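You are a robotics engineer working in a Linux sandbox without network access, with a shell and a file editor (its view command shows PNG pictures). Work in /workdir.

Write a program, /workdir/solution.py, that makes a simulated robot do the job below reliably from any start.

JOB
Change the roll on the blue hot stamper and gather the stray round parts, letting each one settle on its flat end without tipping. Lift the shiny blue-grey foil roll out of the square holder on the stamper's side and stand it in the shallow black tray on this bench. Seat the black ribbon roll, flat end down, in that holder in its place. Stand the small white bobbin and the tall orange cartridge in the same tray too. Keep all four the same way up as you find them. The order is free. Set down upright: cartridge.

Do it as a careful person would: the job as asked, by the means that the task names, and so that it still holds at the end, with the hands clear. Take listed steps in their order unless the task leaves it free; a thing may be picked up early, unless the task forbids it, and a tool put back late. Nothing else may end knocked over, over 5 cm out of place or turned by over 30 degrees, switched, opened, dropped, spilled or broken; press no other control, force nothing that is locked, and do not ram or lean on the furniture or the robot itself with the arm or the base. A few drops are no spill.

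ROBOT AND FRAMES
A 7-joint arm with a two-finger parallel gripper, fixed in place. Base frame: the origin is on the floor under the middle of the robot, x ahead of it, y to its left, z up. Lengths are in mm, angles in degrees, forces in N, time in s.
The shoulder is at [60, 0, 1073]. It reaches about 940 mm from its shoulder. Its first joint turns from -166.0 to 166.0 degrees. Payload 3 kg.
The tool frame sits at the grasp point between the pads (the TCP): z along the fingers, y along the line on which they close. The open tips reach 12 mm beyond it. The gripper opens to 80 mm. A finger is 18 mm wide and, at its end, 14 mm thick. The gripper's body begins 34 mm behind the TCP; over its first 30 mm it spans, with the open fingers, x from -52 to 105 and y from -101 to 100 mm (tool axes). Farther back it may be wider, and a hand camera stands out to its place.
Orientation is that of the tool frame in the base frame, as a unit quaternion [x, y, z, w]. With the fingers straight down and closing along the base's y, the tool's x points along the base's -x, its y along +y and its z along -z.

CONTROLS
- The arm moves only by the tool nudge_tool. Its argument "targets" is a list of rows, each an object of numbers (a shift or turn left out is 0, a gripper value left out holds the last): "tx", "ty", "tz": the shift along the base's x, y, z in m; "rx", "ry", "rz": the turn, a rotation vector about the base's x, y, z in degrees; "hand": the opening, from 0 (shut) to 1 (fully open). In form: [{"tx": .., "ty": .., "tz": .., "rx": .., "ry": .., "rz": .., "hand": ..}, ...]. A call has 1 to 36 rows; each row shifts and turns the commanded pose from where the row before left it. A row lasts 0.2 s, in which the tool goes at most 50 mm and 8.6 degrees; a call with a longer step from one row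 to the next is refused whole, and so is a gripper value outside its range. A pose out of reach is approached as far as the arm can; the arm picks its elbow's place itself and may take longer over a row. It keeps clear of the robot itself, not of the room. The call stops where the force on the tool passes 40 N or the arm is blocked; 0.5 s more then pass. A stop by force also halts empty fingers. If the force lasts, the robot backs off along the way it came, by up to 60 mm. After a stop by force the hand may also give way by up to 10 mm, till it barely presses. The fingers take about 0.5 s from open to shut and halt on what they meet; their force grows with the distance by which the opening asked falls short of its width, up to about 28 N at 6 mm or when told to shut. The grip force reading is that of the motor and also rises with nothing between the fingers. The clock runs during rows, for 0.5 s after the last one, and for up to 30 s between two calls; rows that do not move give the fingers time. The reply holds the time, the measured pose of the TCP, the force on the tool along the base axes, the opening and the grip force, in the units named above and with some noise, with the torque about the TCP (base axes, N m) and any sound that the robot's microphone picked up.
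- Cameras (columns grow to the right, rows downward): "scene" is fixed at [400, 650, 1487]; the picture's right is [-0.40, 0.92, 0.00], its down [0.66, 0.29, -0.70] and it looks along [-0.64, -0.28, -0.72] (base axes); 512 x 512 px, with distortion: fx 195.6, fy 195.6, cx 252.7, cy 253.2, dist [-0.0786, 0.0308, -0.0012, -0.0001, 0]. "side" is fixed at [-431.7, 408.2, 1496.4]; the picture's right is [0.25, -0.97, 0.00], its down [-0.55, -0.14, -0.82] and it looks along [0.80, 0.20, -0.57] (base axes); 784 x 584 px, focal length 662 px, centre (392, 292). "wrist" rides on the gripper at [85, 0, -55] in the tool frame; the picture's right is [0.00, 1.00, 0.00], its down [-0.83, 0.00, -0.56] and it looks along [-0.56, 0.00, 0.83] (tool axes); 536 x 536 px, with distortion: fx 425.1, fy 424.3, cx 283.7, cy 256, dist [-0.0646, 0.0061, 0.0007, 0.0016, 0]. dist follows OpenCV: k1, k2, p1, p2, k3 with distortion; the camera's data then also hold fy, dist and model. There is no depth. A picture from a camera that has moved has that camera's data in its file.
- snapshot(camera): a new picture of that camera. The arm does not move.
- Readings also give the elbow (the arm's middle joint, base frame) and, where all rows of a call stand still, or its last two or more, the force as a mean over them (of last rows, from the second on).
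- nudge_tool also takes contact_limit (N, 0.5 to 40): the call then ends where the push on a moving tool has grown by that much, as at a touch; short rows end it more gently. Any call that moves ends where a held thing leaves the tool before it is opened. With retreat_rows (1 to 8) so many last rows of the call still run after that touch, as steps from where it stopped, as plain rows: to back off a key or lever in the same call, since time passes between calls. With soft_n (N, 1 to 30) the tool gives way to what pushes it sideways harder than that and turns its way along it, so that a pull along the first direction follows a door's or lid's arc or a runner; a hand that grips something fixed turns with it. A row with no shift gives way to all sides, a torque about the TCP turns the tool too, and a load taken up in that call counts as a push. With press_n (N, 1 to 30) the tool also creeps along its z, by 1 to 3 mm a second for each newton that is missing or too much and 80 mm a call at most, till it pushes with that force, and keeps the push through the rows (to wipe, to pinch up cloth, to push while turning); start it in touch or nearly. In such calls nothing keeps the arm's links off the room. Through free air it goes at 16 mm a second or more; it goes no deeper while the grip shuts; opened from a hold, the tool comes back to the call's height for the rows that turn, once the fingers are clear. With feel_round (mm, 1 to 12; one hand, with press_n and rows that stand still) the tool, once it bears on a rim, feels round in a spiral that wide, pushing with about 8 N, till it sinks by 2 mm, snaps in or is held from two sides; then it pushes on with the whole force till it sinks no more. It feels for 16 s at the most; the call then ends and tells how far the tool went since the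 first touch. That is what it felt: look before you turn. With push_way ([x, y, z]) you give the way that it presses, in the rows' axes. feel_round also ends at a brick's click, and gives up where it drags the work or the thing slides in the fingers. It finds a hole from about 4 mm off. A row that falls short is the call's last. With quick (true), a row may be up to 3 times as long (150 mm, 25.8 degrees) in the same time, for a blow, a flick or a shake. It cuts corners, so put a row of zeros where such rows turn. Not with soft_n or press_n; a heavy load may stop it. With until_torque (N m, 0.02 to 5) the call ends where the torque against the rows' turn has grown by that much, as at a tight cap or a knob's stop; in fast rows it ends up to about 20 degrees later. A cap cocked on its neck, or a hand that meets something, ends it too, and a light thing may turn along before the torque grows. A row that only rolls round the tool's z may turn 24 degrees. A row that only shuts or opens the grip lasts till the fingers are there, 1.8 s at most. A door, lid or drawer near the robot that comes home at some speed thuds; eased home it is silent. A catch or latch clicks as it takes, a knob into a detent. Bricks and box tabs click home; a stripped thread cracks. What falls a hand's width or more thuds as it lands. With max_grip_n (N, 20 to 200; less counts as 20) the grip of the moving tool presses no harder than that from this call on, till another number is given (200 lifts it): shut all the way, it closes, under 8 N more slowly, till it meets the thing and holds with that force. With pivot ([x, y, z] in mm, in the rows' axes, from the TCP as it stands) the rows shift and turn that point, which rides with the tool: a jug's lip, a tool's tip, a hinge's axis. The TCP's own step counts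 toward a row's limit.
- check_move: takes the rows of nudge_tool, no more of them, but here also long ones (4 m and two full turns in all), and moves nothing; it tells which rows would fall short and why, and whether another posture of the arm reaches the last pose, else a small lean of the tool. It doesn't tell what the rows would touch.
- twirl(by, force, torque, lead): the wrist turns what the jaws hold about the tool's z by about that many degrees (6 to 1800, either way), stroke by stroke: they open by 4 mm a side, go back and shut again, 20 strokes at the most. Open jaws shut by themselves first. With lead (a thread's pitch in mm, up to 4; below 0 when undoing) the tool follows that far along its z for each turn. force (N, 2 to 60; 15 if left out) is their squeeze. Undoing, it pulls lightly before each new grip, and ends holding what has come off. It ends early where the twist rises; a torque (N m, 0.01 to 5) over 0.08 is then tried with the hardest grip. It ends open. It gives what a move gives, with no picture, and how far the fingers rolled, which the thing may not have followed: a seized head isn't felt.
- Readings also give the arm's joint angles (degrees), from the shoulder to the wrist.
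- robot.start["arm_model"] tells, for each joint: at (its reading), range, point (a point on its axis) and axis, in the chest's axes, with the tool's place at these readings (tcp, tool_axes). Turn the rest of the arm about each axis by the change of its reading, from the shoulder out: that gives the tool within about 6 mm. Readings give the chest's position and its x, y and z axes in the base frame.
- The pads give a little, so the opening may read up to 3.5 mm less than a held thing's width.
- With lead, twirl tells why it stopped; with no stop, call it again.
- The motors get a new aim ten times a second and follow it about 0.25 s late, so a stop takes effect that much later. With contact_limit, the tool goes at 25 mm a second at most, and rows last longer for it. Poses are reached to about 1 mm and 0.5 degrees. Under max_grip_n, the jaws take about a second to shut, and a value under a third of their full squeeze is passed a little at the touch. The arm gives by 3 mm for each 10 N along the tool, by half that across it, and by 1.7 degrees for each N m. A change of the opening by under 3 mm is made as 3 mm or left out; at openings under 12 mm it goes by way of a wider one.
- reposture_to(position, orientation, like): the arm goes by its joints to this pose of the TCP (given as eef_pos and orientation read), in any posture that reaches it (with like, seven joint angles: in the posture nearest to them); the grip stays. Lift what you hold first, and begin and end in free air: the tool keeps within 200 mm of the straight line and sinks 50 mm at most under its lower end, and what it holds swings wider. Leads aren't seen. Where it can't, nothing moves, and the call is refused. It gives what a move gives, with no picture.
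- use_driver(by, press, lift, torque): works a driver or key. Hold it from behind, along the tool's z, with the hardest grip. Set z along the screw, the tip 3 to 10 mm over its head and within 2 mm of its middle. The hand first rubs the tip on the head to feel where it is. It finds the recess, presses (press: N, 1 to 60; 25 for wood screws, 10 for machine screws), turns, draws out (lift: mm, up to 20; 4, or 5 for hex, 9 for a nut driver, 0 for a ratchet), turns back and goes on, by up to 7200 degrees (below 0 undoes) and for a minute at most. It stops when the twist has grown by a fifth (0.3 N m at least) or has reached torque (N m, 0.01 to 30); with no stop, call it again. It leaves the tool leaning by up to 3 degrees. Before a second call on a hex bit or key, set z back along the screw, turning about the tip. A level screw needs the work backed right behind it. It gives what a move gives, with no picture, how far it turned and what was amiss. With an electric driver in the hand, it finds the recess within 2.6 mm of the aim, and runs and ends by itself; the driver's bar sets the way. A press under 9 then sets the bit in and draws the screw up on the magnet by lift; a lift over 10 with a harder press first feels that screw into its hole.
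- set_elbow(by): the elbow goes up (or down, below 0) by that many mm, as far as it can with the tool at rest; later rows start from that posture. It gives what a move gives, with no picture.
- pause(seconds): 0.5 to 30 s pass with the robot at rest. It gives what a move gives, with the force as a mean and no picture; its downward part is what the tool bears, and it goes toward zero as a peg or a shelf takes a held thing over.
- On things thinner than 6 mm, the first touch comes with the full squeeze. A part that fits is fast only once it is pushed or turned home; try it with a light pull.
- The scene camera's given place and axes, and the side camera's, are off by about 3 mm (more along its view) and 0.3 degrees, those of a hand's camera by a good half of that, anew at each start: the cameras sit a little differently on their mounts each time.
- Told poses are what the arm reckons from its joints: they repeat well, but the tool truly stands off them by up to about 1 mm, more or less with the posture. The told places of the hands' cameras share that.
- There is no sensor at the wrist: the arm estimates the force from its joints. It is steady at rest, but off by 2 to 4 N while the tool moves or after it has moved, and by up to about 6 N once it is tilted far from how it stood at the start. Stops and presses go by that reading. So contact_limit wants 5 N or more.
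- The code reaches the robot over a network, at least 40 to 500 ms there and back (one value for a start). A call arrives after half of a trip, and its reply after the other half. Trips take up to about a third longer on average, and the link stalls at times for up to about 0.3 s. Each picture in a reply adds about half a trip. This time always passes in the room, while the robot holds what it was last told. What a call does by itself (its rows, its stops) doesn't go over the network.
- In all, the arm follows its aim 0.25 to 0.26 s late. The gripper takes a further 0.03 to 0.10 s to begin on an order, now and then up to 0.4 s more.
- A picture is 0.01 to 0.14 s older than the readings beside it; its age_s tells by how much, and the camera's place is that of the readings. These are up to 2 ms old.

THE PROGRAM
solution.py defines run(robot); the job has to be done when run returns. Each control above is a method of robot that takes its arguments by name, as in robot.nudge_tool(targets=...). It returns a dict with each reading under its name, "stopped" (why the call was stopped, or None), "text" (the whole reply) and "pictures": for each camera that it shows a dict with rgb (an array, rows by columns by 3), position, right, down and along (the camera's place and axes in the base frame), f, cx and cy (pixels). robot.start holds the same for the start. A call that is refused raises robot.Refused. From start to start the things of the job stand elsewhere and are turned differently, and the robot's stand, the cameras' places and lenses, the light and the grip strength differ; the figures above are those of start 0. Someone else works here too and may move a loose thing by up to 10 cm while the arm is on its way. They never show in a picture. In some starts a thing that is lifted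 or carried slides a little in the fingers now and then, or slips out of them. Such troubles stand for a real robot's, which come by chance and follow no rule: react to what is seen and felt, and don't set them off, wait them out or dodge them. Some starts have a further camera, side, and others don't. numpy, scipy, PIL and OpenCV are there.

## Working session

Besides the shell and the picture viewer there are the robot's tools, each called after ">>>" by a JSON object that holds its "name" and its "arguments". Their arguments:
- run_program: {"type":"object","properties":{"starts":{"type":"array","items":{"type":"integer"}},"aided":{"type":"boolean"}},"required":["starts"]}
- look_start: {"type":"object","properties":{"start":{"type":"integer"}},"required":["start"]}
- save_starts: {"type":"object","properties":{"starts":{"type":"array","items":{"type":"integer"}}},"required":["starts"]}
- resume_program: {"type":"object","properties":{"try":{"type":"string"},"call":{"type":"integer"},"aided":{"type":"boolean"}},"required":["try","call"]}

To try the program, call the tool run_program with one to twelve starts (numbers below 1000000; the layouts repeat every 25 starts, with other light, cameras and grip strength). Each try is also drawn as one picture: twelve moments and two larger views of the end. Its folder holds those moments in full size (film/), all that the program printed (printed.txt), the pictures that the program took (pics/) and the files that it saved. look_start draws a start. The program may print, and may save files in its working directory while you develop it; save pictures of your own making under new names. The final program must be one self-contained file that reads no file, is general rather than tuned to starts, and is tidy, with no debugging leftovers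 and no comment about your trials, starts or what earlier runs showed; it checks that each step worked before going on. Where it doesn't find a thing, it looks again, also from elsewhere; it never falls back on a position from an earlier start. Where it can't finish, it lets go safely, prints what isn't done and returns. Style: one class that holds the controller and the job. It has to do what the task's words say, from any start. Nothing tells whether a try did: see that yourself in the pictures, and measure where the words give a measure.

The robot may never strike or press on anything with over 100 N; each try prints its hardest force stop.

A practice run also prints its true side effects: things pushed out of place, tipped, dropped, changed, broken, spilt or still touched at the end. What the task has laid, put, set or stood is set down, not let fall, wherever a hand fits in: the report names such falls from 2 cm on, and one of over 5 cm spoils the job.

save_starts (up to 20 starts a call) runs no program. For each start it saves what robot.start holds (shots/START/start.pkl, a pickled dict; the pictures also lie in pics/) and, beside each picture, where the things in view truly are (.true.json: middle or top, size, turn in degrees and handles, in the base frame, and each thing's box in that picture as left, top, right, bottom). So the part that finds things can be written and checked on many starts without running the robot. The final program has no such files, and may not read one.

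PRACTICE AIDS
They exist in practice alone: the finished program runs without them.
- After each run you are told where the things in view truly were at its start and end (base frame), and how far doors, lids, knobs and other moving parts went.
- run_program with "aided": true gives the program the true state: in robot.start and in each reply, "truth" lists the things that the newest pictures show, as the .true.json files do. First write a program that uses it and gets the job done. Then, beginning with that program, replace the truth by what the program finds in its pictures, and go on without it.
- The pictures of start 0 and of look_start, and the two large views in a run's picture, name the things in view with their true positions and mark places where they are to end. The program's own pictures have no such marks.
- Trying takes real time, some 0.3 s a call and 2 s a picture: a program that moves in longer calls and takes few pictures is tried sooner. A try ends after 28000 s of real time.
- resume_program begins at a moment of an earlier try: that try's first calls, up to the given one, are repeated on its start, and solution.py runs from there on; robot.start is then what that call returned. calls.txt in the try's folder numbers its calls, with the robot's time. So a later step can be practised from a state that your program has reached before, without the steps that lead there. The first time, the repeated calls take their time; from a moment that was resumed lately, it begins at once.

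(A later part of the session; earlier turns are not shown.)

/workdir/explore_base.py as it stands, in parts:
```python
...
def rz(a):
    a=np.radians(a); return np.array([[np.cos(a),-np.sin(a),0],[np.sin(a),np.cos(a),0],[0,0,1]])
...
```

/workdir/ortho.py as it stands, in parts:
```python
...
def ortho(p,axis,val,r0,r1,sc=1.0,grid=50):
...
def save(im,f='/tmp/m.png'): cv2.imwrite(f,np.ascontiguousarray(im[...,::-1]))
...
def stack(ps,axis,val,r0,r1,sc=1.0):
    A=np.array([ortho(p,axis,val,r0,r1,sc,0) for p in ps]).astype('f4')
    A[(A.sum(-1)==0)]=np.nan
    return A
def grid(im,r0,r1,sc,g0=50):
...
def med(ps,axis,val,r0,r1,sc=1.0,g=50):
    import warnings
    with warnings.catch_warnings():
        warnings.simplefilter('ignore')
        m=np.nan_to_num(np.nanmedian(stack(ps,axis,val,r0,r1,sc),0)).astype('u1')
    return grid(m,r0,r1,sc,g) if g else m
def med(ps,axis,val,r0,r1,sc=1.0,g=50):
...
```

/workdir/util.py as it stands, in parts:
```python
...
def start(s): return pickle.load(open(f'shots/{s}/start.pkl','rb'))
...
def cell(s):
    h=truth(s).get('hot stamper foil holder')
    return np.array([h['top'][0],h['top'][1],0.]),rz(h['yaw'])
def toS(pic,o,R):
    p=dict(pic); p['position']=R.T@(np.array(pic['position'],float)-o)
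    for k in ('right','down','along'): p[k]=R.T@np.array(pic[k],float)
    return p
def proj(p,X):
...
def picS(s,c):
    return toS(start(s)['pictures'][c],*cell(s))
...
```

```bash
cd /workdir; ls runs/004_start5 runs/004_start5/pics | tr '\n' ' '; python3 - <<'E'
import re
for l in open('runs/004_start5/printed.txt'):
    l=re.sub(r"'truth': \[.*\], 'pictures'","",l)
    print(l[:420].rstrip())
E
```

```text
runs/004_start5: calls.txt film film.png log.pkl pics printed.txt solution.py  runs/004_start5/pics: 000_scene.json 000_scene.png 000_side.json 000_side.png 000_wrist.json 000_wrist.png 002_side.json 002_side.png 011_wrist.json 011_wrist.png 013_wrist.json 013_wrist.png 016_wrist.json 016_wrist.png 018_wrist.json 018_wrist.png 019_side.json 019_side.png 020_scene.json 020_scene.png 022_wrist.json 022_wrist.png 023_side.json 023_side.png 025_wrist.json 025_wrist.png 026_side.json 026_side.png 029_wrist.json 029_wrist.png 030_side.json 030_side.png 032_wrist.json 032_wrist.png 035_wrist.json 035_wrist.png 036_side.json 036_side.png 038_wrist.json 038_wrist.png 040_side.json 040_side.png go t 2.0 S [ 250.2 -300.4 1249.3] q [-6.2, -49.3, 7.2, 134.1, 5.4, 94.9, -0.9] F [0.8, -0.6, -0.9] w 79.9 0.0 None []
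dict_keys(['stopped', 'text', 'taken', 'truth', 'pictures', 'at']) taken
30 {'stopped': None, 'text': 'every row is in reach', 'every row is in reach': '', : {}}
90 {'stopped': None, 'text': 'every row is in reach', 'every row is in reach': '', : {}}
150 {'stopped': None, 'text': 'every row is in reach', 'every row is in reach': '', : {}}
-60 {'stopped': None, 'text': 'every row is in reach', 'every row is in reach': '', : {}}
-120 {'stopped': None, 'text': 'every row is in reach', 'every row is in reach': '', : {}}
-180 {'stopped': None, 'text': "would fall short: row 1 (row 1: the arm would meet the robot's body; short by 0.0 mm and 58.0 degrees; another posture of the arm reaches the last pose)", 'would fall short': "row 1 (row 1: the arm would meet the robot's body; short by 0.0 mm and 58.0 degrees; another posture of the arm reaches the last pose)", : {}}
go t 6.7 S [ 200.1 -250.2 1100.7] q [-3.8, -40.5, 14.9, 150.1, 10.5, 70.0, 4.1] F [1.4, -0.5, -0.1] w 79.9 0.1 None []
go t 9.5 S [ 200.3 -149.8 1100.4] q [5.2, -24.9, 3.0, 142.0, 9.1, 55.1, -42.1] F [0.4, 0.3, -1.0] w 79.9 0.1 None []
go t 11.9 S [ 149.3  -48.6 1079.7] q [13.6, -5.7, -4.7, 128.0, 28.6, 48.6, -78.2] F [0.7, 0.0, 0.9] w 79.9 0.1 None []
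go t 14.2 S [ 8.0400e+01 -9.0000e-01  1.0592e+03] q [14.9, 9.4, -3.0, 111.6, 35.8, 58.2, -97.1] F [0.2, 0.3, -0.2] w 79.9 0.1 None []
go t 17.0 S [ 6.0200e+01 -5.0000e-01  1.0108e+03] q [14.2, 13.3, -0.7, 114.3, 45.2, 52.6, -105.3] F [0.5, 0.2, 0.6] w 79.9 0.0 None []
go t 20.2 S [  79.2  -79.9 1040. ] q [18.8, -8.1, 4.9, 142.6, 47.0, 17.5, -62.4] F [0.3, -0.9, -1.2] w 79.9 0.1 None []
go t 22.6 S [ 90.4 -59.9 960.6] q [19.5, 4.5, -0.6, 136.3, 75.5, 26.1, -108.1] F [0.2, -1.0, 0.3] w 79.9 0.0 None []
go t 25.5 S [1.495e+02 5.000e-01 9.498e+02] q [13.0, 16.6, -7.1, 117.4, 42.2, 51.3, -112.6] F [0.3, -0.6, 0.4] w 79.9 0.0 None []
go t 27.5 S [ 1.505e+02 -4.000e-01  9.498e+02] q [12.9, 16.4, -7.1, 117.7, 42.3, 51.0, -112.6] F [0.2, -0.8, 0.0] w 40.1 0.1 None []
go t 32.2 S [ 199.3 -100.1  949.6] q [23.6, -0.1, -14.0, 138.5, -0.3, 41.6, 10.2] F [1.5, -0.2, -2.2] w 0.0 21.4 None []
time_s: 32.2
eef_pos: [539.9, 80.7, 949.6]
orientation: [0.003, 1.0, -0.002, 0.0]
force: [1.5, -0.2, -2.2]
ft_torque: [0.01, 0.15, 0.06]
grip_width: 0.0
grasp_force: 21.4
joint angles: [23.6, -0.1, -14.0, 138.5, -0.3, 41.6, 10.2]
elbow: [140.9, 14.0, 1388.9]
joints allow a turn about the tool's z of: [100.0, -210.0]
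chest position: [-0.0, -0.1, 1073.1]
chest axes: [[1.0, 0.0, 0.0], [0.0, 1.0, 0.0], [0.0, 0.0, 1.0]]
{'stopped': None, 'text': 'would fall short: row 1 (row 1: the arm is stretched; short by 281.0 mm and 0.0 degrees; no clear posture reaches the last pose from here)', 'would fall short': 'row 1 (row 1: the arm is stretched; short by 281.0 mm and 0.0 degrees; no clear posture reaches the last pose from here)', : {}}
elbow t 37.1 S [199.5 -99.9 949.6] q [101.0, -36.3, -89.5, 135.3, -46.3, 55.4, 42.5] F [0.9, -0.7, -1.1] w 0.0 21.6 None []
time_s: 37.1
eef_pos: [540.1, 80.5, 949.6]
orientation: [0.002, 1.0, -0.002, 0.001]
force: [0.9, -0.7, -1.1]
ft_torque: [0.13, -0.02, 0.0]
grip_width: 0.0
grasp_force: 21.6
joint angles: [101.0, -36.3, -89.5, 135.3, -46.3, 55.4, 42.5]
elbow: [176.9, -167.1, 1328.1]
chest position: [0.1, -0.2, 1073.1]
chest axes: [[1.0, 0.0, 0.0], [0.0, 1.0, 0.0], [0.0, 0.0, 1.0]]
go t 38.9 S [ 199.8 -199.9 1099.9] q [74.5, -50.9, -50.8, 141.2, -37.8, 79.0, 44.7] F [0.8, -0.2, -1.4] w 79.9 0.1 None []
```

```bash
cd /workdir; cat > mont.py <<'E'
import sys,cv2,numpy as np
def mont(files,cols,h=None,out='/tmp/m.png'):
    ims=[cv2.imread(f) if isinstance(f,str) else f for f in files]
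    h=h or max(i.shape[0] for i in ims)
    ims=[cv2.resize(i,(int(i.shape[1]*h/i.shape[0]),h),interpolation=cv2.INTER_AREA if h<i.shape[0] else cv2.INTER_CUBIC) for i in ims]
    w=max(i.shape[1] for i in ims)
    ims=[np.pad(i,((0,0),(0,w-i.shape[1]),(0,0))) for i in ims]
    while len(ims)%cols: ims.append(ims[0]*0)
    cv2.imwrite(out,np.vstack([np.hstack(ims[i:i+cols]) for i in range(0,len(ims),cols)]))
if __name__=='__main__': mont(sys.argv[3:],int(sys.argv[1]),int(sys.argv[2]))
E
python3 mont.py 3 536 runs/004_start5/pics/0{11,13,16,18,22,25,29,35,38}_wrist.png
```

```text
(no output)
```

View /tmp/m.png

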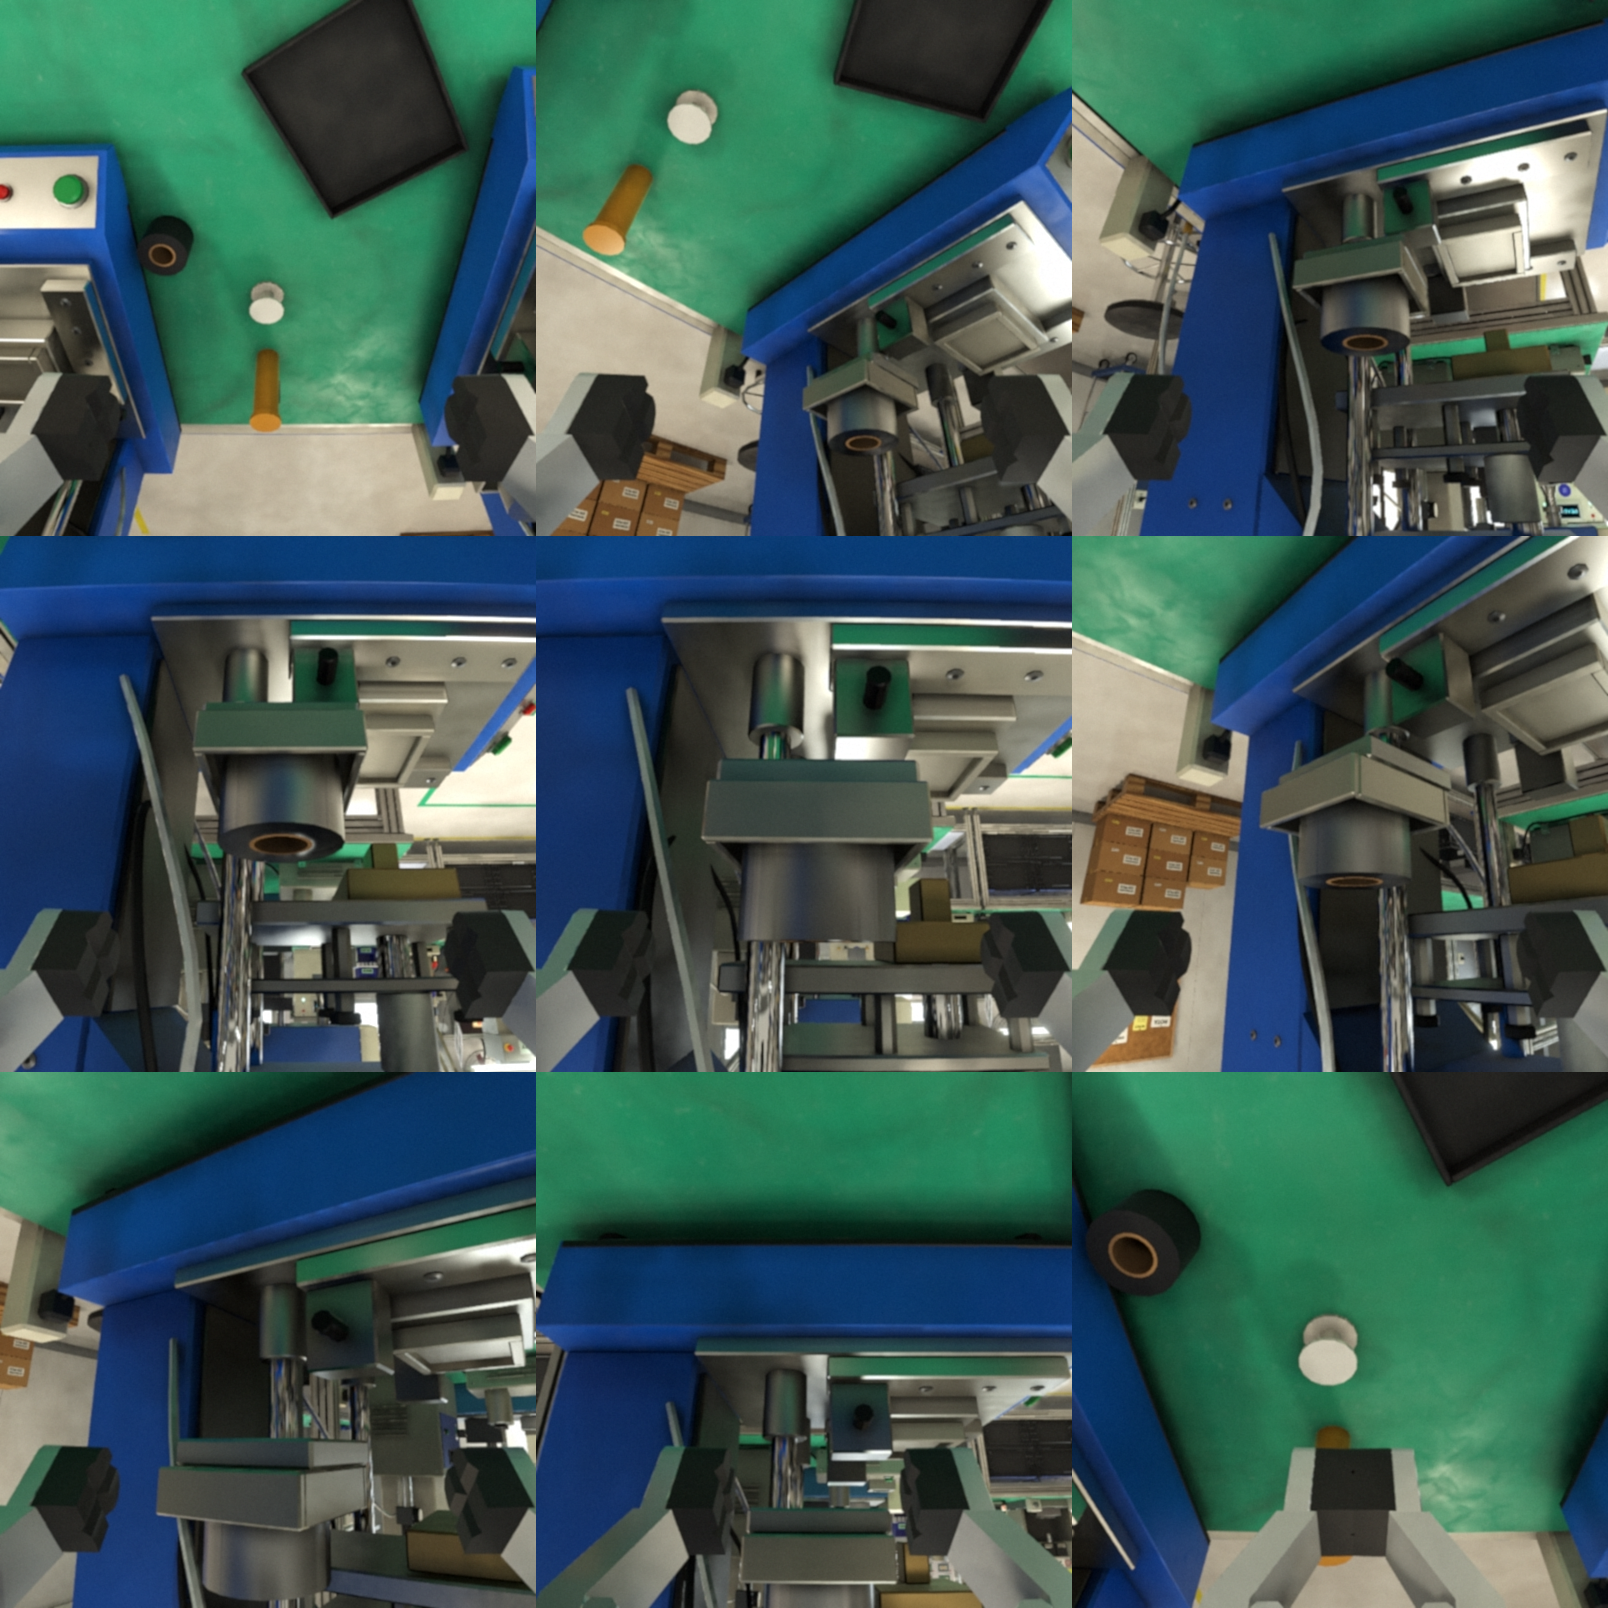

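```bash
cd /workdir; cat >> util.py <<'E'
def runlog(r):
    o,R,log=pickle.load(open(f'runs/{r}/log.pkl','rb'))
    return o,R,[(c,toS(p,o,R),x.get('at')) for t,x in log if t=='snap' for c,p in x['pictures'].items()]
E
python3 -c "
from ortho import *
o,R,L=runlog('004_start5')
W=[p for c,p,a in L if c=='wrist']
ims=[]
for i in (3,4,5,7):
    ims.append(np.hstack([grid(ortho(W[i],0,xx,(-60,70),(930,1020),4,0),(-60,70),(930,1020),4,10) for xx in (0,34)]))
save(np.vstack(ims))
"
```

```text
(no output)
```

View /tmp/m.png

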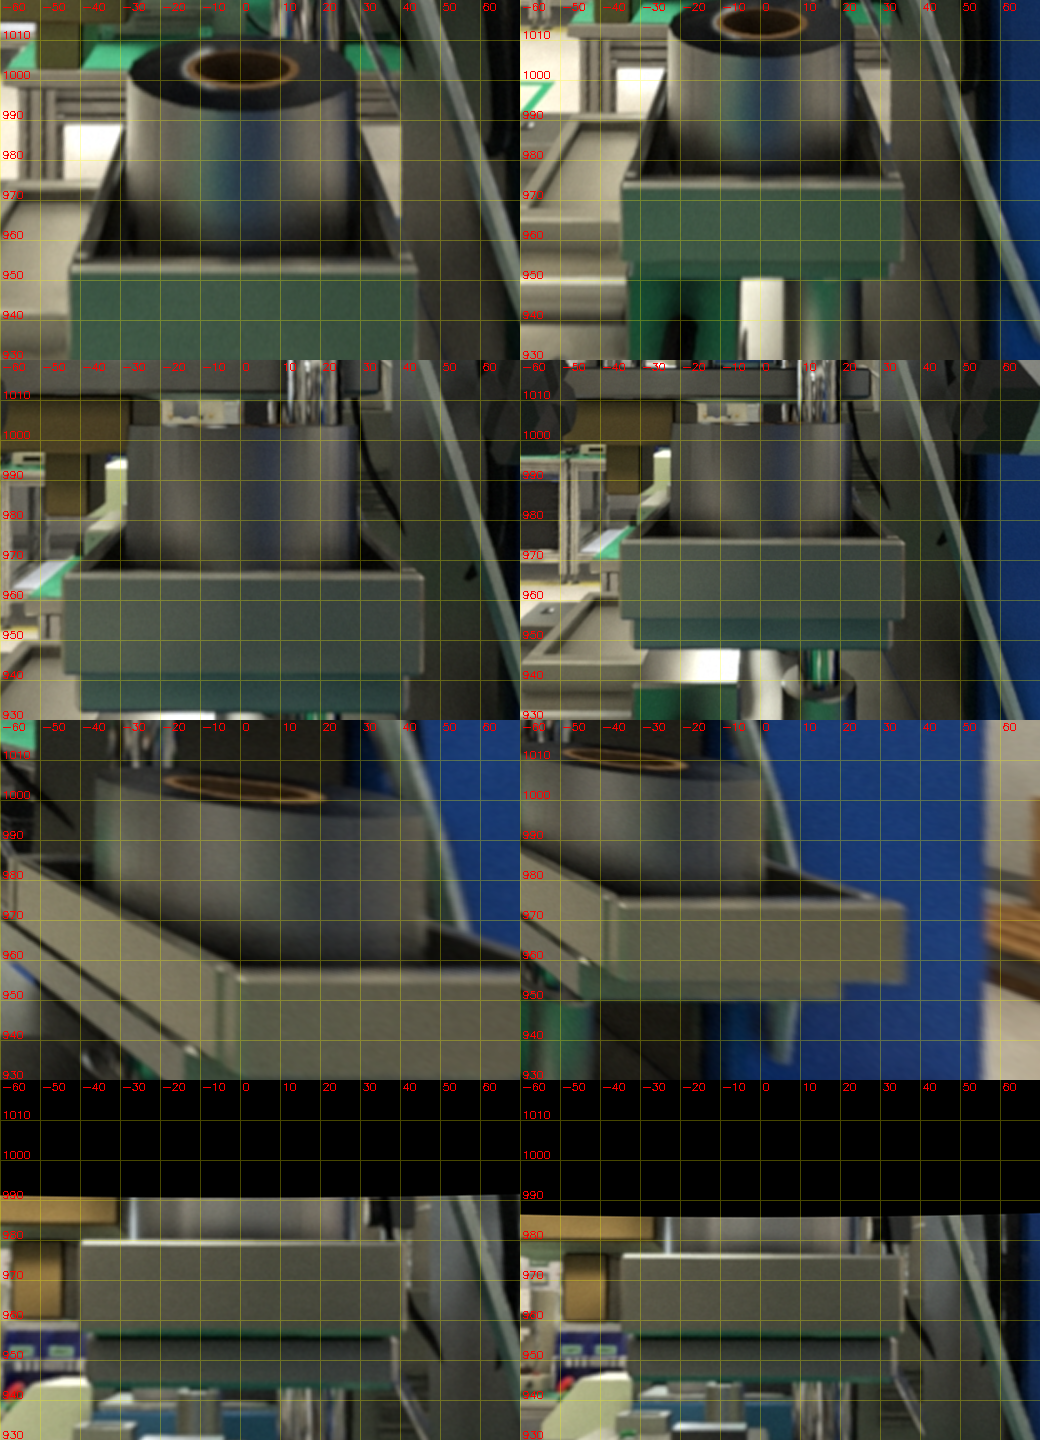

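```bash
cd /workdir; cat > kin.py <<'E'
import numpy as np
from scipy.spatial.transform import Rotation as Rot
A=[0,0,0,82.5,-82.5,0,88]; D=[0,0,316,0,384,0,0]; AL=np.radians([0,-90,90,90,-90,90,90])
def frames(q):
    q=np.radians(np.asarray(q,float)*[1,1,1,-1,1,-1,1]+[0,0,0,0,0,180,45])
    T=np.broadcast_to(np.eye(4),q.shape[:-1]+(4,4)).copy(); T[...,:3,3]=[60,0,1073]; out=[]
    for i in range(7):
        c,s=np.cos(q[...,i]),np.sin(q[...,i]); ca,sa=np.cos(AL[i]),np.sin(AL[i])
        M=np.zeros_like(T); M[...,0,0]=c;M[...,0,1]=-s;M[...,0,3]=A[i]
        M[...,1,0]=s*ca;M[...,1,1]=c*ca;M[...,1,2]=-sa;M[...,1,3]=-sa*D[i]
        M[...,2,0]=s*sa;M[...,2,1]=c*sa;M[...,2,2]=ca;M[...,2,3]=ca*D[i];M[...,3,3]=1
        T=T@M; out.append(T)
    M=np.eye(4); M[:3,:3]=Rot.from_euler('z',135,degrees=True).as_matrix(); M[2,3]=207
    out.append(T@M)
    return np.stack(out,-3)
SG=np.array([1,1,1,-1,1,-1,1])
def jac(F):
    z=F[...,:7,:3,2]*SG[:,None]; p=F[...,7:,:3,3]-F[...,:7,:3,3]
    return np.concatenate([np.cross(z,p)/1000,z],-1).swapaxes(-1,-2)
def ik(q,p,R,W=np.ones(7),it=3,bias=None):
    for k in range(it):
        F=frames(q); J=jac(F)
        e=np.r_[(p-F[7,:3,3])/1000,Rot.from_matrix(R@F[7,:3,:3].T).as_rotvec()]
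        Jp=(J*W).T@np.linalg.inv((J*W)@J.T+1e-6*np.eye(6))
        dq=np.degrees(Jp@e)
        if bias is not None and k==0: b=bias(q); dq+=b-Jp@(J@b)
        q=q+dq
    return q
E
python3 - <<'E'
from kin import *
from util import *
np.set_printoptions(suppress=True,precision=1,linewidth=150)
o,R,log=pickle.load(open('runs/004_start5/log.pkl','rb'))
L=[('s',start(5))]+[(t,r) for t,r in log if t!='snap']
for (t0,a),(t1,b) in zip(L,L[1:]):
    F=frames(b['joint angles'])
    q=np.array(a['joint angles']); Ra=Rot.from_quat(a['orientation']); w=(Rot.from_quat(b['orientation'])*Ra.inv()).as_rotvec()
    for u in np.linspace(0,1,20)[1:]:
        q=ik(q,np.array(a['eef_pos'])*(1-u)+u*np.array(b['eef_pos']),(Rot.from_rotvec(w*u)*Ra).as_matrix())
    print(t1,F[7,:3,3]-b['eef_pos'],round((Rot.from_matrix(F[7,:3,:3])*Rot.from_quat(b['orientation']).inv()).magnitude()*57.3,1),np.array(b['joint angles']),q-b['joint angles'])
E
```

```text
go [ 0.1 -0.  -0.1] 0.2 [ -6.2 -49.3   7.2 134.1   5.4  94.9  -0.9] [-0.3 -0.1  0.3  0.   0.1 -0.  -0.2]
go [ 0.4 -0.2  0.1] 0.1 [ -3.8 -40.5  14.9 150.1  10.5  70.    4.1] [-0.5 -0.1  0.4  0.   0.3  0.1 -0.3]
go [ 0.1 -0.1  0. ] 0.1 [  5.2 -24.9   3.  142.    9.1  55.1 -42.1] [-0.4 -0.   0.3  0.   0.3  0.  -0.2]
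go [ 0.1 -0.3  0.2] 0.1 [ 13.6  -5.7  -4.7 128.   28.6  48.6 -78.2] [-0.3 -0.   0.3  0.1  0.1 -0.2 -0.1]
go [ 0.2  0.2 -0.3] 0.2 [ 14.9   9.4  -3.  111.6  35.8  58.2 -97.1] [ 0.  -0.1 -0.   0.1 -0.1 -0.1  0.1]
go [-0.1  0.3  0.3] 0.1 [  14.2   13.3   -0.7  114.3   45.2   52.6 -105.3] [ 0.3  0.  -0.3 -0.   0.1  0.1 -0. ]
go [0.  0.5 0.7] 0.1 [ 18.8  -8.1   4.9 142.6  47.   17.5 -62.4] [ 0.1  0.  -0.2  0.1 -0.  -0.1  0. ]
go [-0.4  0.6 -0.5] 0.1 [  19.5    4.5   -0.6  136.3   75.5   26.1 -108.1] [-0.4 -0.   0.3 -0.  -0.2 -0.   0.1]
go [-0.4  0.1 -0.5] 0.2 [  13.    16.6   -7.1  117.4   42.2   51.3 -112.6] [ 0.4 -0.  -0.5  0.   0.3 -0.  -0.1]
go [ 0.2 -0.6 -0.4] 0.1 [  12.9   16.4   -7.1  117.7   42.3   51.  -112.6] [ 0.  -0.  -0.  -0.   0.1  0.1 -0. ]
go [-0.1  0.1  0.1] 0.1 [ 23.6  -0.1 -14.  138.5  -0.3  41.6  10.2] [ 1.8  0.  -1.8 -0.  -0.1  0.   0. ]
elbow [-0.3  0.5 -0.2] 0.1 [101.  -36.3 -89.5 135.3 -46.3  55.4  42.5] [-77.4  36.2  75.5   3.2  45.9 -13.9 -32.4]
go [-0.2  0.1 -0.1] 0.2 [ 74.5 -50.9 -50.8 141.2 -37.8  79.   44.7] [ 0.2 -0.2 -0.2 -0.1 -0.   0.1  0. ]
```

```bash
cd /workdir; cat > model.py <<'E'
import numpy as np
def machine(dx,dy):
    B=[(-255,5,-275,205,743,790),(-255,5,-250,205,743,824),(-235,-15,-175,95,824,845),
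       (-215,-15,-60,35,824,905),(-190,-60,-115,15,824,885),(-200,-48,85,190,824,1292),(-200,-48,-115,190,1115,1292),
       (-203,-47,-154,-115,1130,1292),(-185,-68,-177,-154,1160,1205),(-208,-40,-115,45,1010,1115),(-208,-42,0,90,824,1115),
       (-145,-105,-85,-45,1292,1430),(-48,-5,50,115,880,1140)]
    return np.array(B,float)+[dx,dx,dy,dy,0,0]
BOX=np.vstack([machine(0,0),machine(610,70),[(-265,935,-325,275,700,743),(-35,35,-35,35,945,976)]])
SPH={2:[(0,0,-100,62),(0,0,-50,60),(40,30,-20,60),(82,20,0,60),(82,60,0,58)],
     3:[(0,0,20,60),(0,0,60,58),(-40,30,20,60),(-82,60,0,58),(-82,100,0,60)],
     4:[(0,0,-240,60),(0,10,-200,60),(0,45,-165,50),(0,70,-130,42),(0,85,-90,40),(0,88,-50,42),(0,80,0,54),(0,45,0,54)],
     5:[(0,0,10,52),(0,0,-10,50),(45,5,5,52),(88,40,0,48),(88,5,0,50),(88,-25,0,48)],
     6:[(0,0,70,48),(0,0,85,46),(30,30,82,30),(48,48,82,26)],
     7:[(0,y,z,r) for y in (-76,-38,0,38,76) for z,r in ((-56,27),(-80,32),(-100,32))]+[(85,0,-55,32),(55,0,-80,20)]}
def drawbox(im,p,b,col,proj):
    import cv2
    C=np.array([[b[i],b[2+j],b[4+k]] for i in (0,1) for j in (0,1) for k in (0,1)])
    for a in range(8):
        for m in (1,2,4):
            if not a&m:
                uv,z=proj(p,np.linspace(C[a],C[a|m],12))
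                if (z>30).all(): cv2.polylines(im,[np.round(uv*16).astype('i4')],False,col,1,cv2.LINE_AA,4)
E
python3 - <<'E'
from ortho import *
from kin import *
from model import *
from mont import mont
def big(p,k):
    p=dict(p); p['rgb']=cv2.resize(p['rgb'],None,fx=k,fy=k,interpolation=cv2.INTER_CUBIC)
    for n in ('f','fy'):
        if n in p: p[n]*=k
    for n in ('cx','cy'): p[n]=(p[n]+.5)*k-.5
    return p
ims=[]
for s in (26,28,19,14):
    p=big(picS(s,'side'),1.25); im=p['rgb'].copy(); o,R=cell(s)
    for b in BOX: drawbox(im,p,b,(255,255,0),proj)
    F=frames(start(s)['joint angles'])
    for k,v in SPH.items():
        for c in v:
            uv,z=proj(p,R.T@(F[k,:3,:3]@c[:3]+F[k,:3,3]-o)); cv2.circle(im,tuple(int(x) for x in uv),int(c[3]*p['f']/z),(255,0,0),1)
    ims.append(im[...,::-1])
mont(ims,2)
E
```

```text
(no output)
```

View /tmp/m.png

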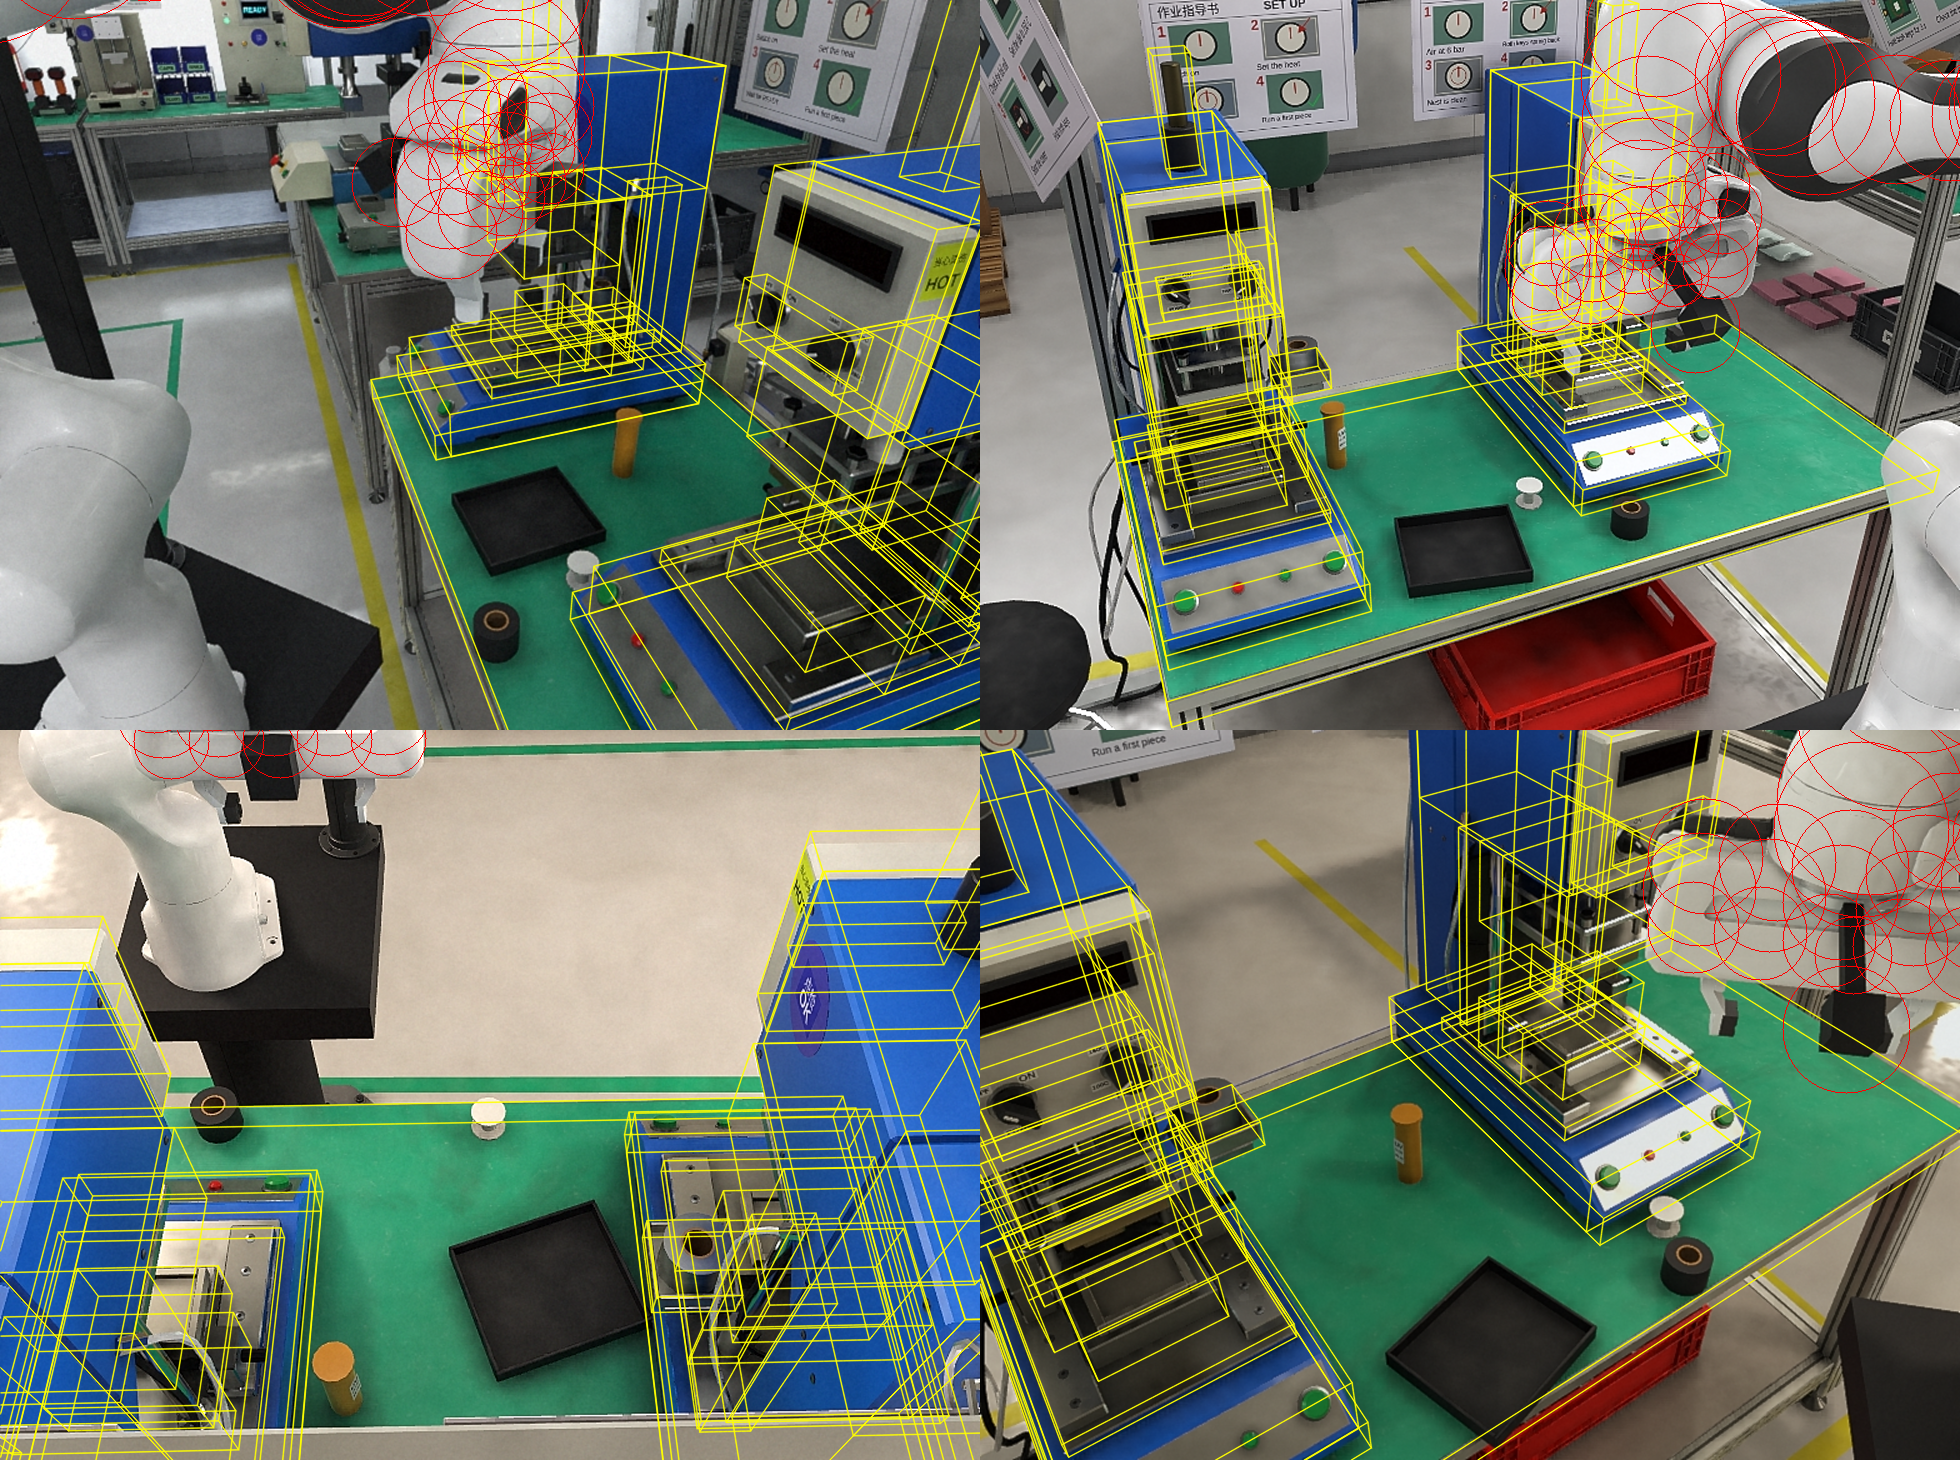

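```bash
cd /workdir; cat >> ortho.py <<'E'
def big(p,k):
    p=dict(p); p['rgb']=cv2.resize(p['rgb'],None,fx=k,fy=k,interpolation=cv2.INTER_CUBIC)
    for n in ('f','fy'):
        if n in p: p[n]*=k
    for n in ('cx','cy'): p[n]=(p[n]+.5)*k-.5
    return p
E
python3 - <<'E'
from ortho import *
from kin import *
C=[]
for s in range(40):
    d=start(s)
    for c in ('side','scene'):
        R=Rot.from_quat(d['orientation']).as_matrix()@np.diag([1,-1,-1]); p=toS(d['pictures'][c],np.array(d['eef_pos']),R)
        C.append((s,c,p))
o,R,log=pickle.load(open('runs/004_start5/log.pkl','rb'))
for i,(t,x) in enumerate(log):
    if t=='snap':
        for c,p in x['pictures'].items():
            if c!='wrist': C.append((100+i,c,toS(p,np.array(x['at']['eef_pos']),Rot.from_quat(x['at']['orientation']).as_matrix()@np.diag([1,-1,-1]))))
def pick(ax):
    L=[]
    for s,c,p in C:
        v=p['position']-[0,0,60]; d=np.linalg.norm(v); uv,z=proj(p,np.array([[0,0,0],[0,0,120.]]))
        if (uv>20).all() and (uv<np.array(p['rgb'].shape[1::-1])-20).all(): L.append((abs(v[ax])/d,p['f']/d,s,c,p))
    return sorted([l for l in L if l[1]>.55],key=lambda l:-l[0]-l[1]*.1)[:4]
rows=[]
for ax in (1,0):
    L=pick(ax); print([(round(l[0],2),round(l[1],2),l[2],l[3],l[4]['position'].round()) for l in L])
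    rows.append(np.hstack([grid(ortho(l[4],ax,0,(-120,120),(-30,220),2,0),(-120,120),(-30,220),2,20) for l in L]))
save(np.vstack(rows))
E
```

```text
[(np.float64(0.96), np.float64(0.7), 9, 'side', array([ 109., 1106.,  348.])), (np.float64(0.92), np.float64(0.83), 34, 'side', array([245., 889., 356.])), (np.float64(0.94), np.float64(0.61), 29, 'side', array([-39., 823., 366.])), (np.float64(0.89), np.float64(1.09), 101, 'side', array([180., 511., 255.]))]
[(np.float64(0.91), np.float64(1.56), 0, 'side', array([385.,  75., 223.])), (np.float64(0.92), np.float64(1.01), 37, 'side', array([670., -11., 347.])), (np.float64(0.9), np.float64(0.98), 11, 'side', array([543., -52., 311.])), (np.float64(0.88), np.float64(1.09), 39, 'side', array([519., 207., 253.]))]
```

View /tmp/m.png

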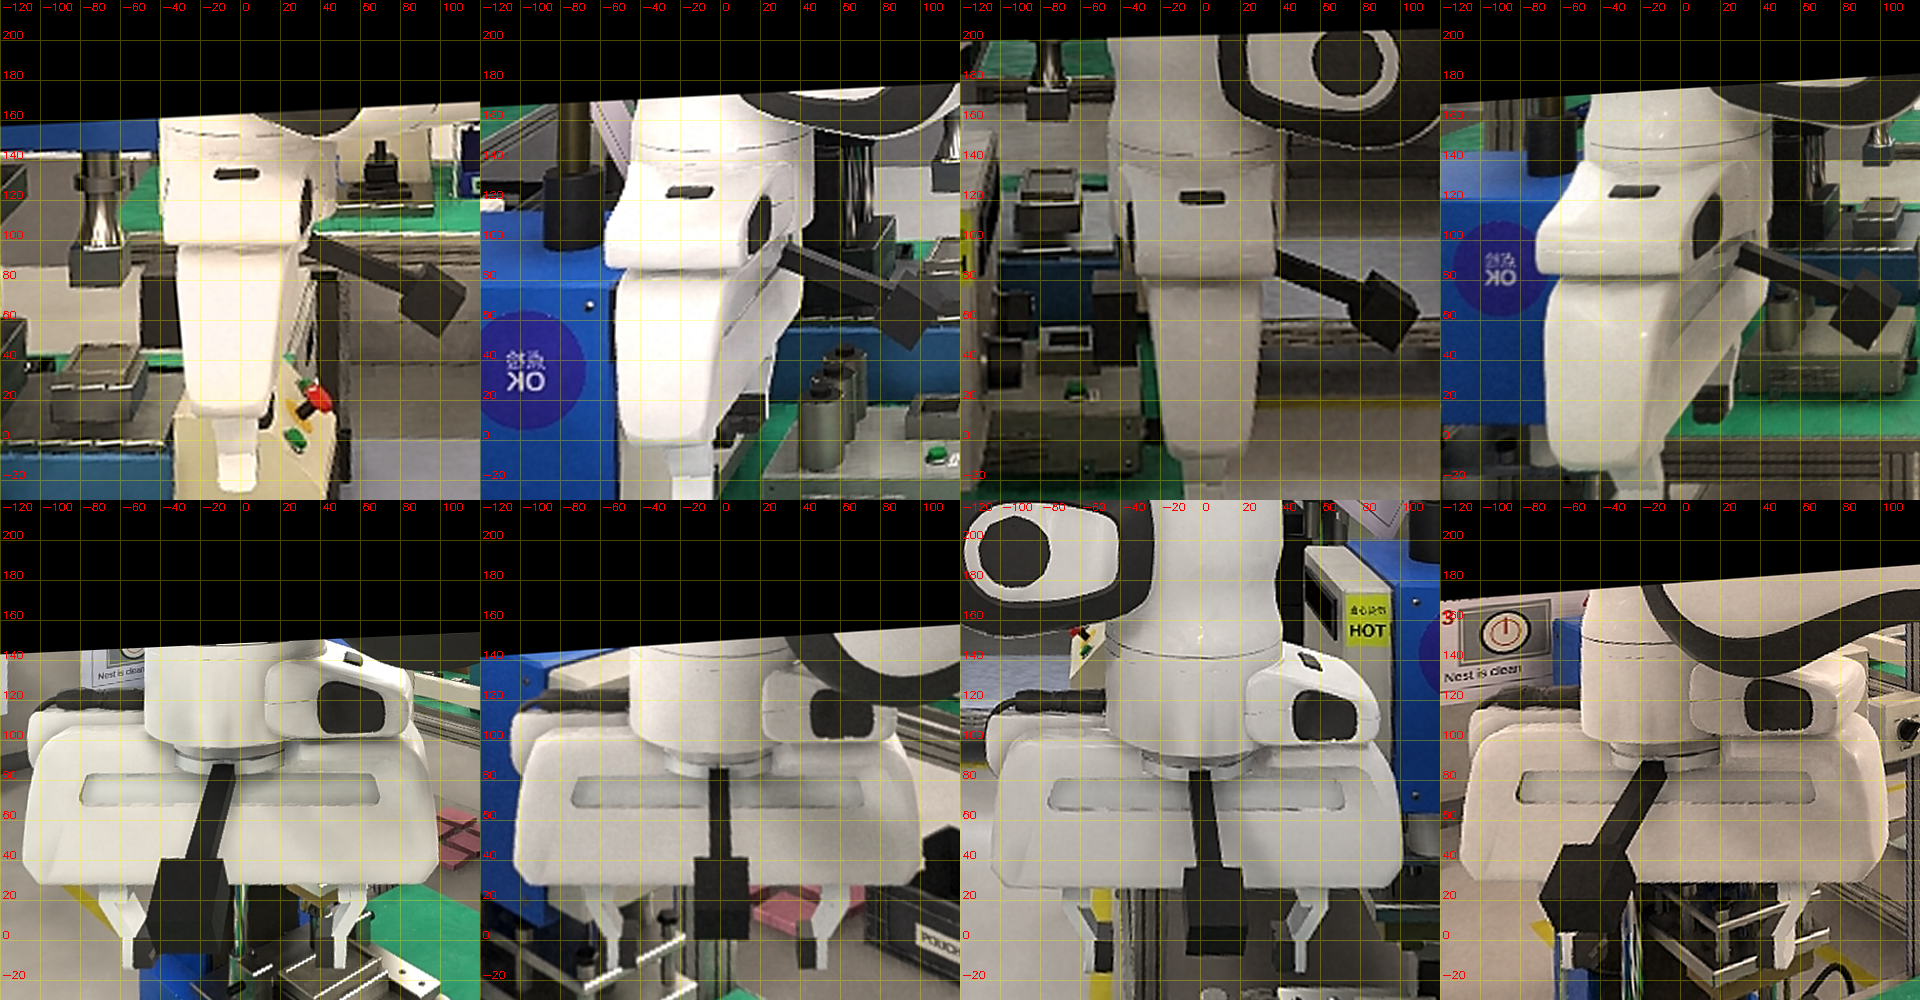

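```bash
cd /workdir; python3 - <<'E'
from ortho import *
from kin import *
np.set_printoptions(suppress=True,precision=2,linewidth=150)
M=[]
for s in range(40):
    d=start(s); p=toS(d['pictures']['wrist'],np.array(d['eef_pos']),Rot.from_quat(d['orientation']).as_matrix())
    M.append(np.r_[p['position'],p['along'],p['f'],p['cx'],p['cy'],p['dist'][0],p['rgb'].shape[0]])
M=np.array(M); print(M.min(0)); print(M.max(0)); print([s for s in range(40) if M[s,0]<50])
ims=[]
for s in (26,17,22,27):
    d=start(s); p=d['pictures']['side']; uv,_=proj(p,np.array(d['eef_pos'])+[0,0,60]); u,v=uv.astype(int)
    im=np.pad(p['rgb'],((200,200),(200,200),(0,0)))[v+200-130:v+200+130,u+200-130:u+200+130]
    ims.append(cv2.resize(im,None,fx=1.6,fy=1.6,interpolation=cv2.INTER_CUBIC))
save(np.hstack(ims))
E
```

```text
[ 84.2   -1.04 -55.3   -0.56  -0.     0.83 425.1  283.7  256.    -0.06 536.  ]
[ 86.     1.   -54.6   -0.56   0.     0.83 425.1  283.7  256.    -0.06 536.  ]
[]
```

View /tmp/m.png

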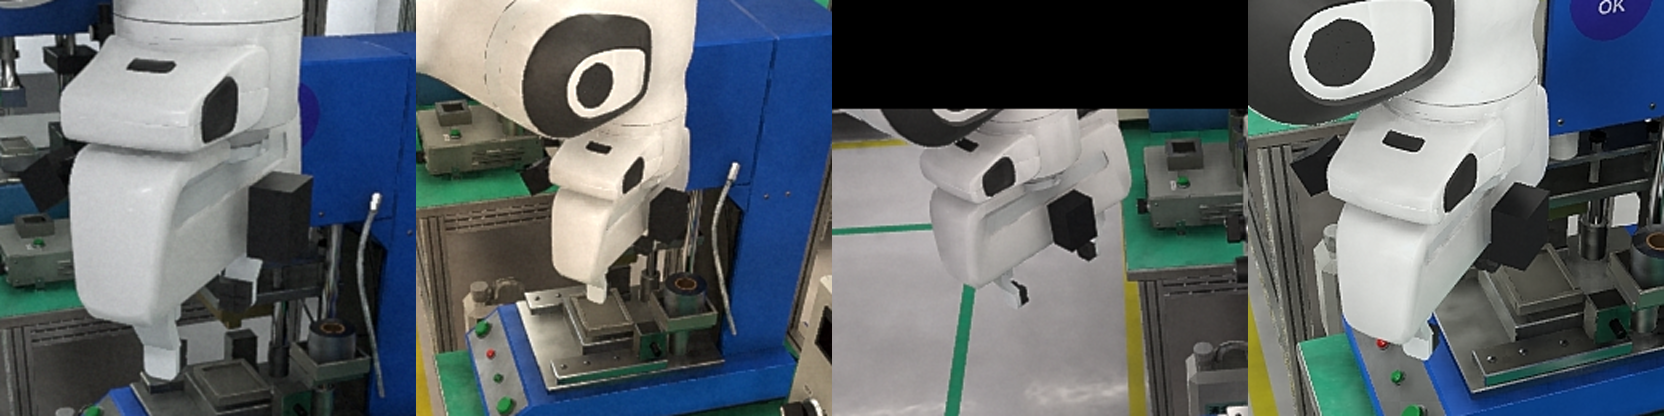

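```bash
cd /workdir; python3 - <<'E'
from ortho import *
P=[p for s in range(40) for c,p in start(s)['pictures'].items()]
a=med(P,2,740,(-300,350),(-320,330),0.8)
o,R,L=runlog('004_start5')
W=[p for c,p,a_ in L if c=='wrist']
def prof(p,c,r0,r1):
    d=p['position'][:2]-c; az=np.degrees(np.arctan2(d[1],d[0]))
    q=toS(p,np.r_[c,0],rz(az)); return grid(ortho(q,0,0,r0,r1,4,0),r0,r1,4,10)
b=[prof(W[1],np.array([221,113.]),(-40,40),(730,860)),prof(W[8],np.array([219,1.]),(-40,40),(730,860))]
b.append(grid(ortho(W[8],2,783,(287,367),(-149,-19),4,0),(287,367),(-149,-19),4,10))
q=toS(W[0],np.array([128,-227.,0]),rz(31)); c=grid(ortho(q,2,765,(-100,100),(-100,100),2.6,0),(-100,100),(-100,100),2.6,10)
save(np.hstack([a[:520]]+b+[c[:520]]))
E
```

```text
(no output)
```

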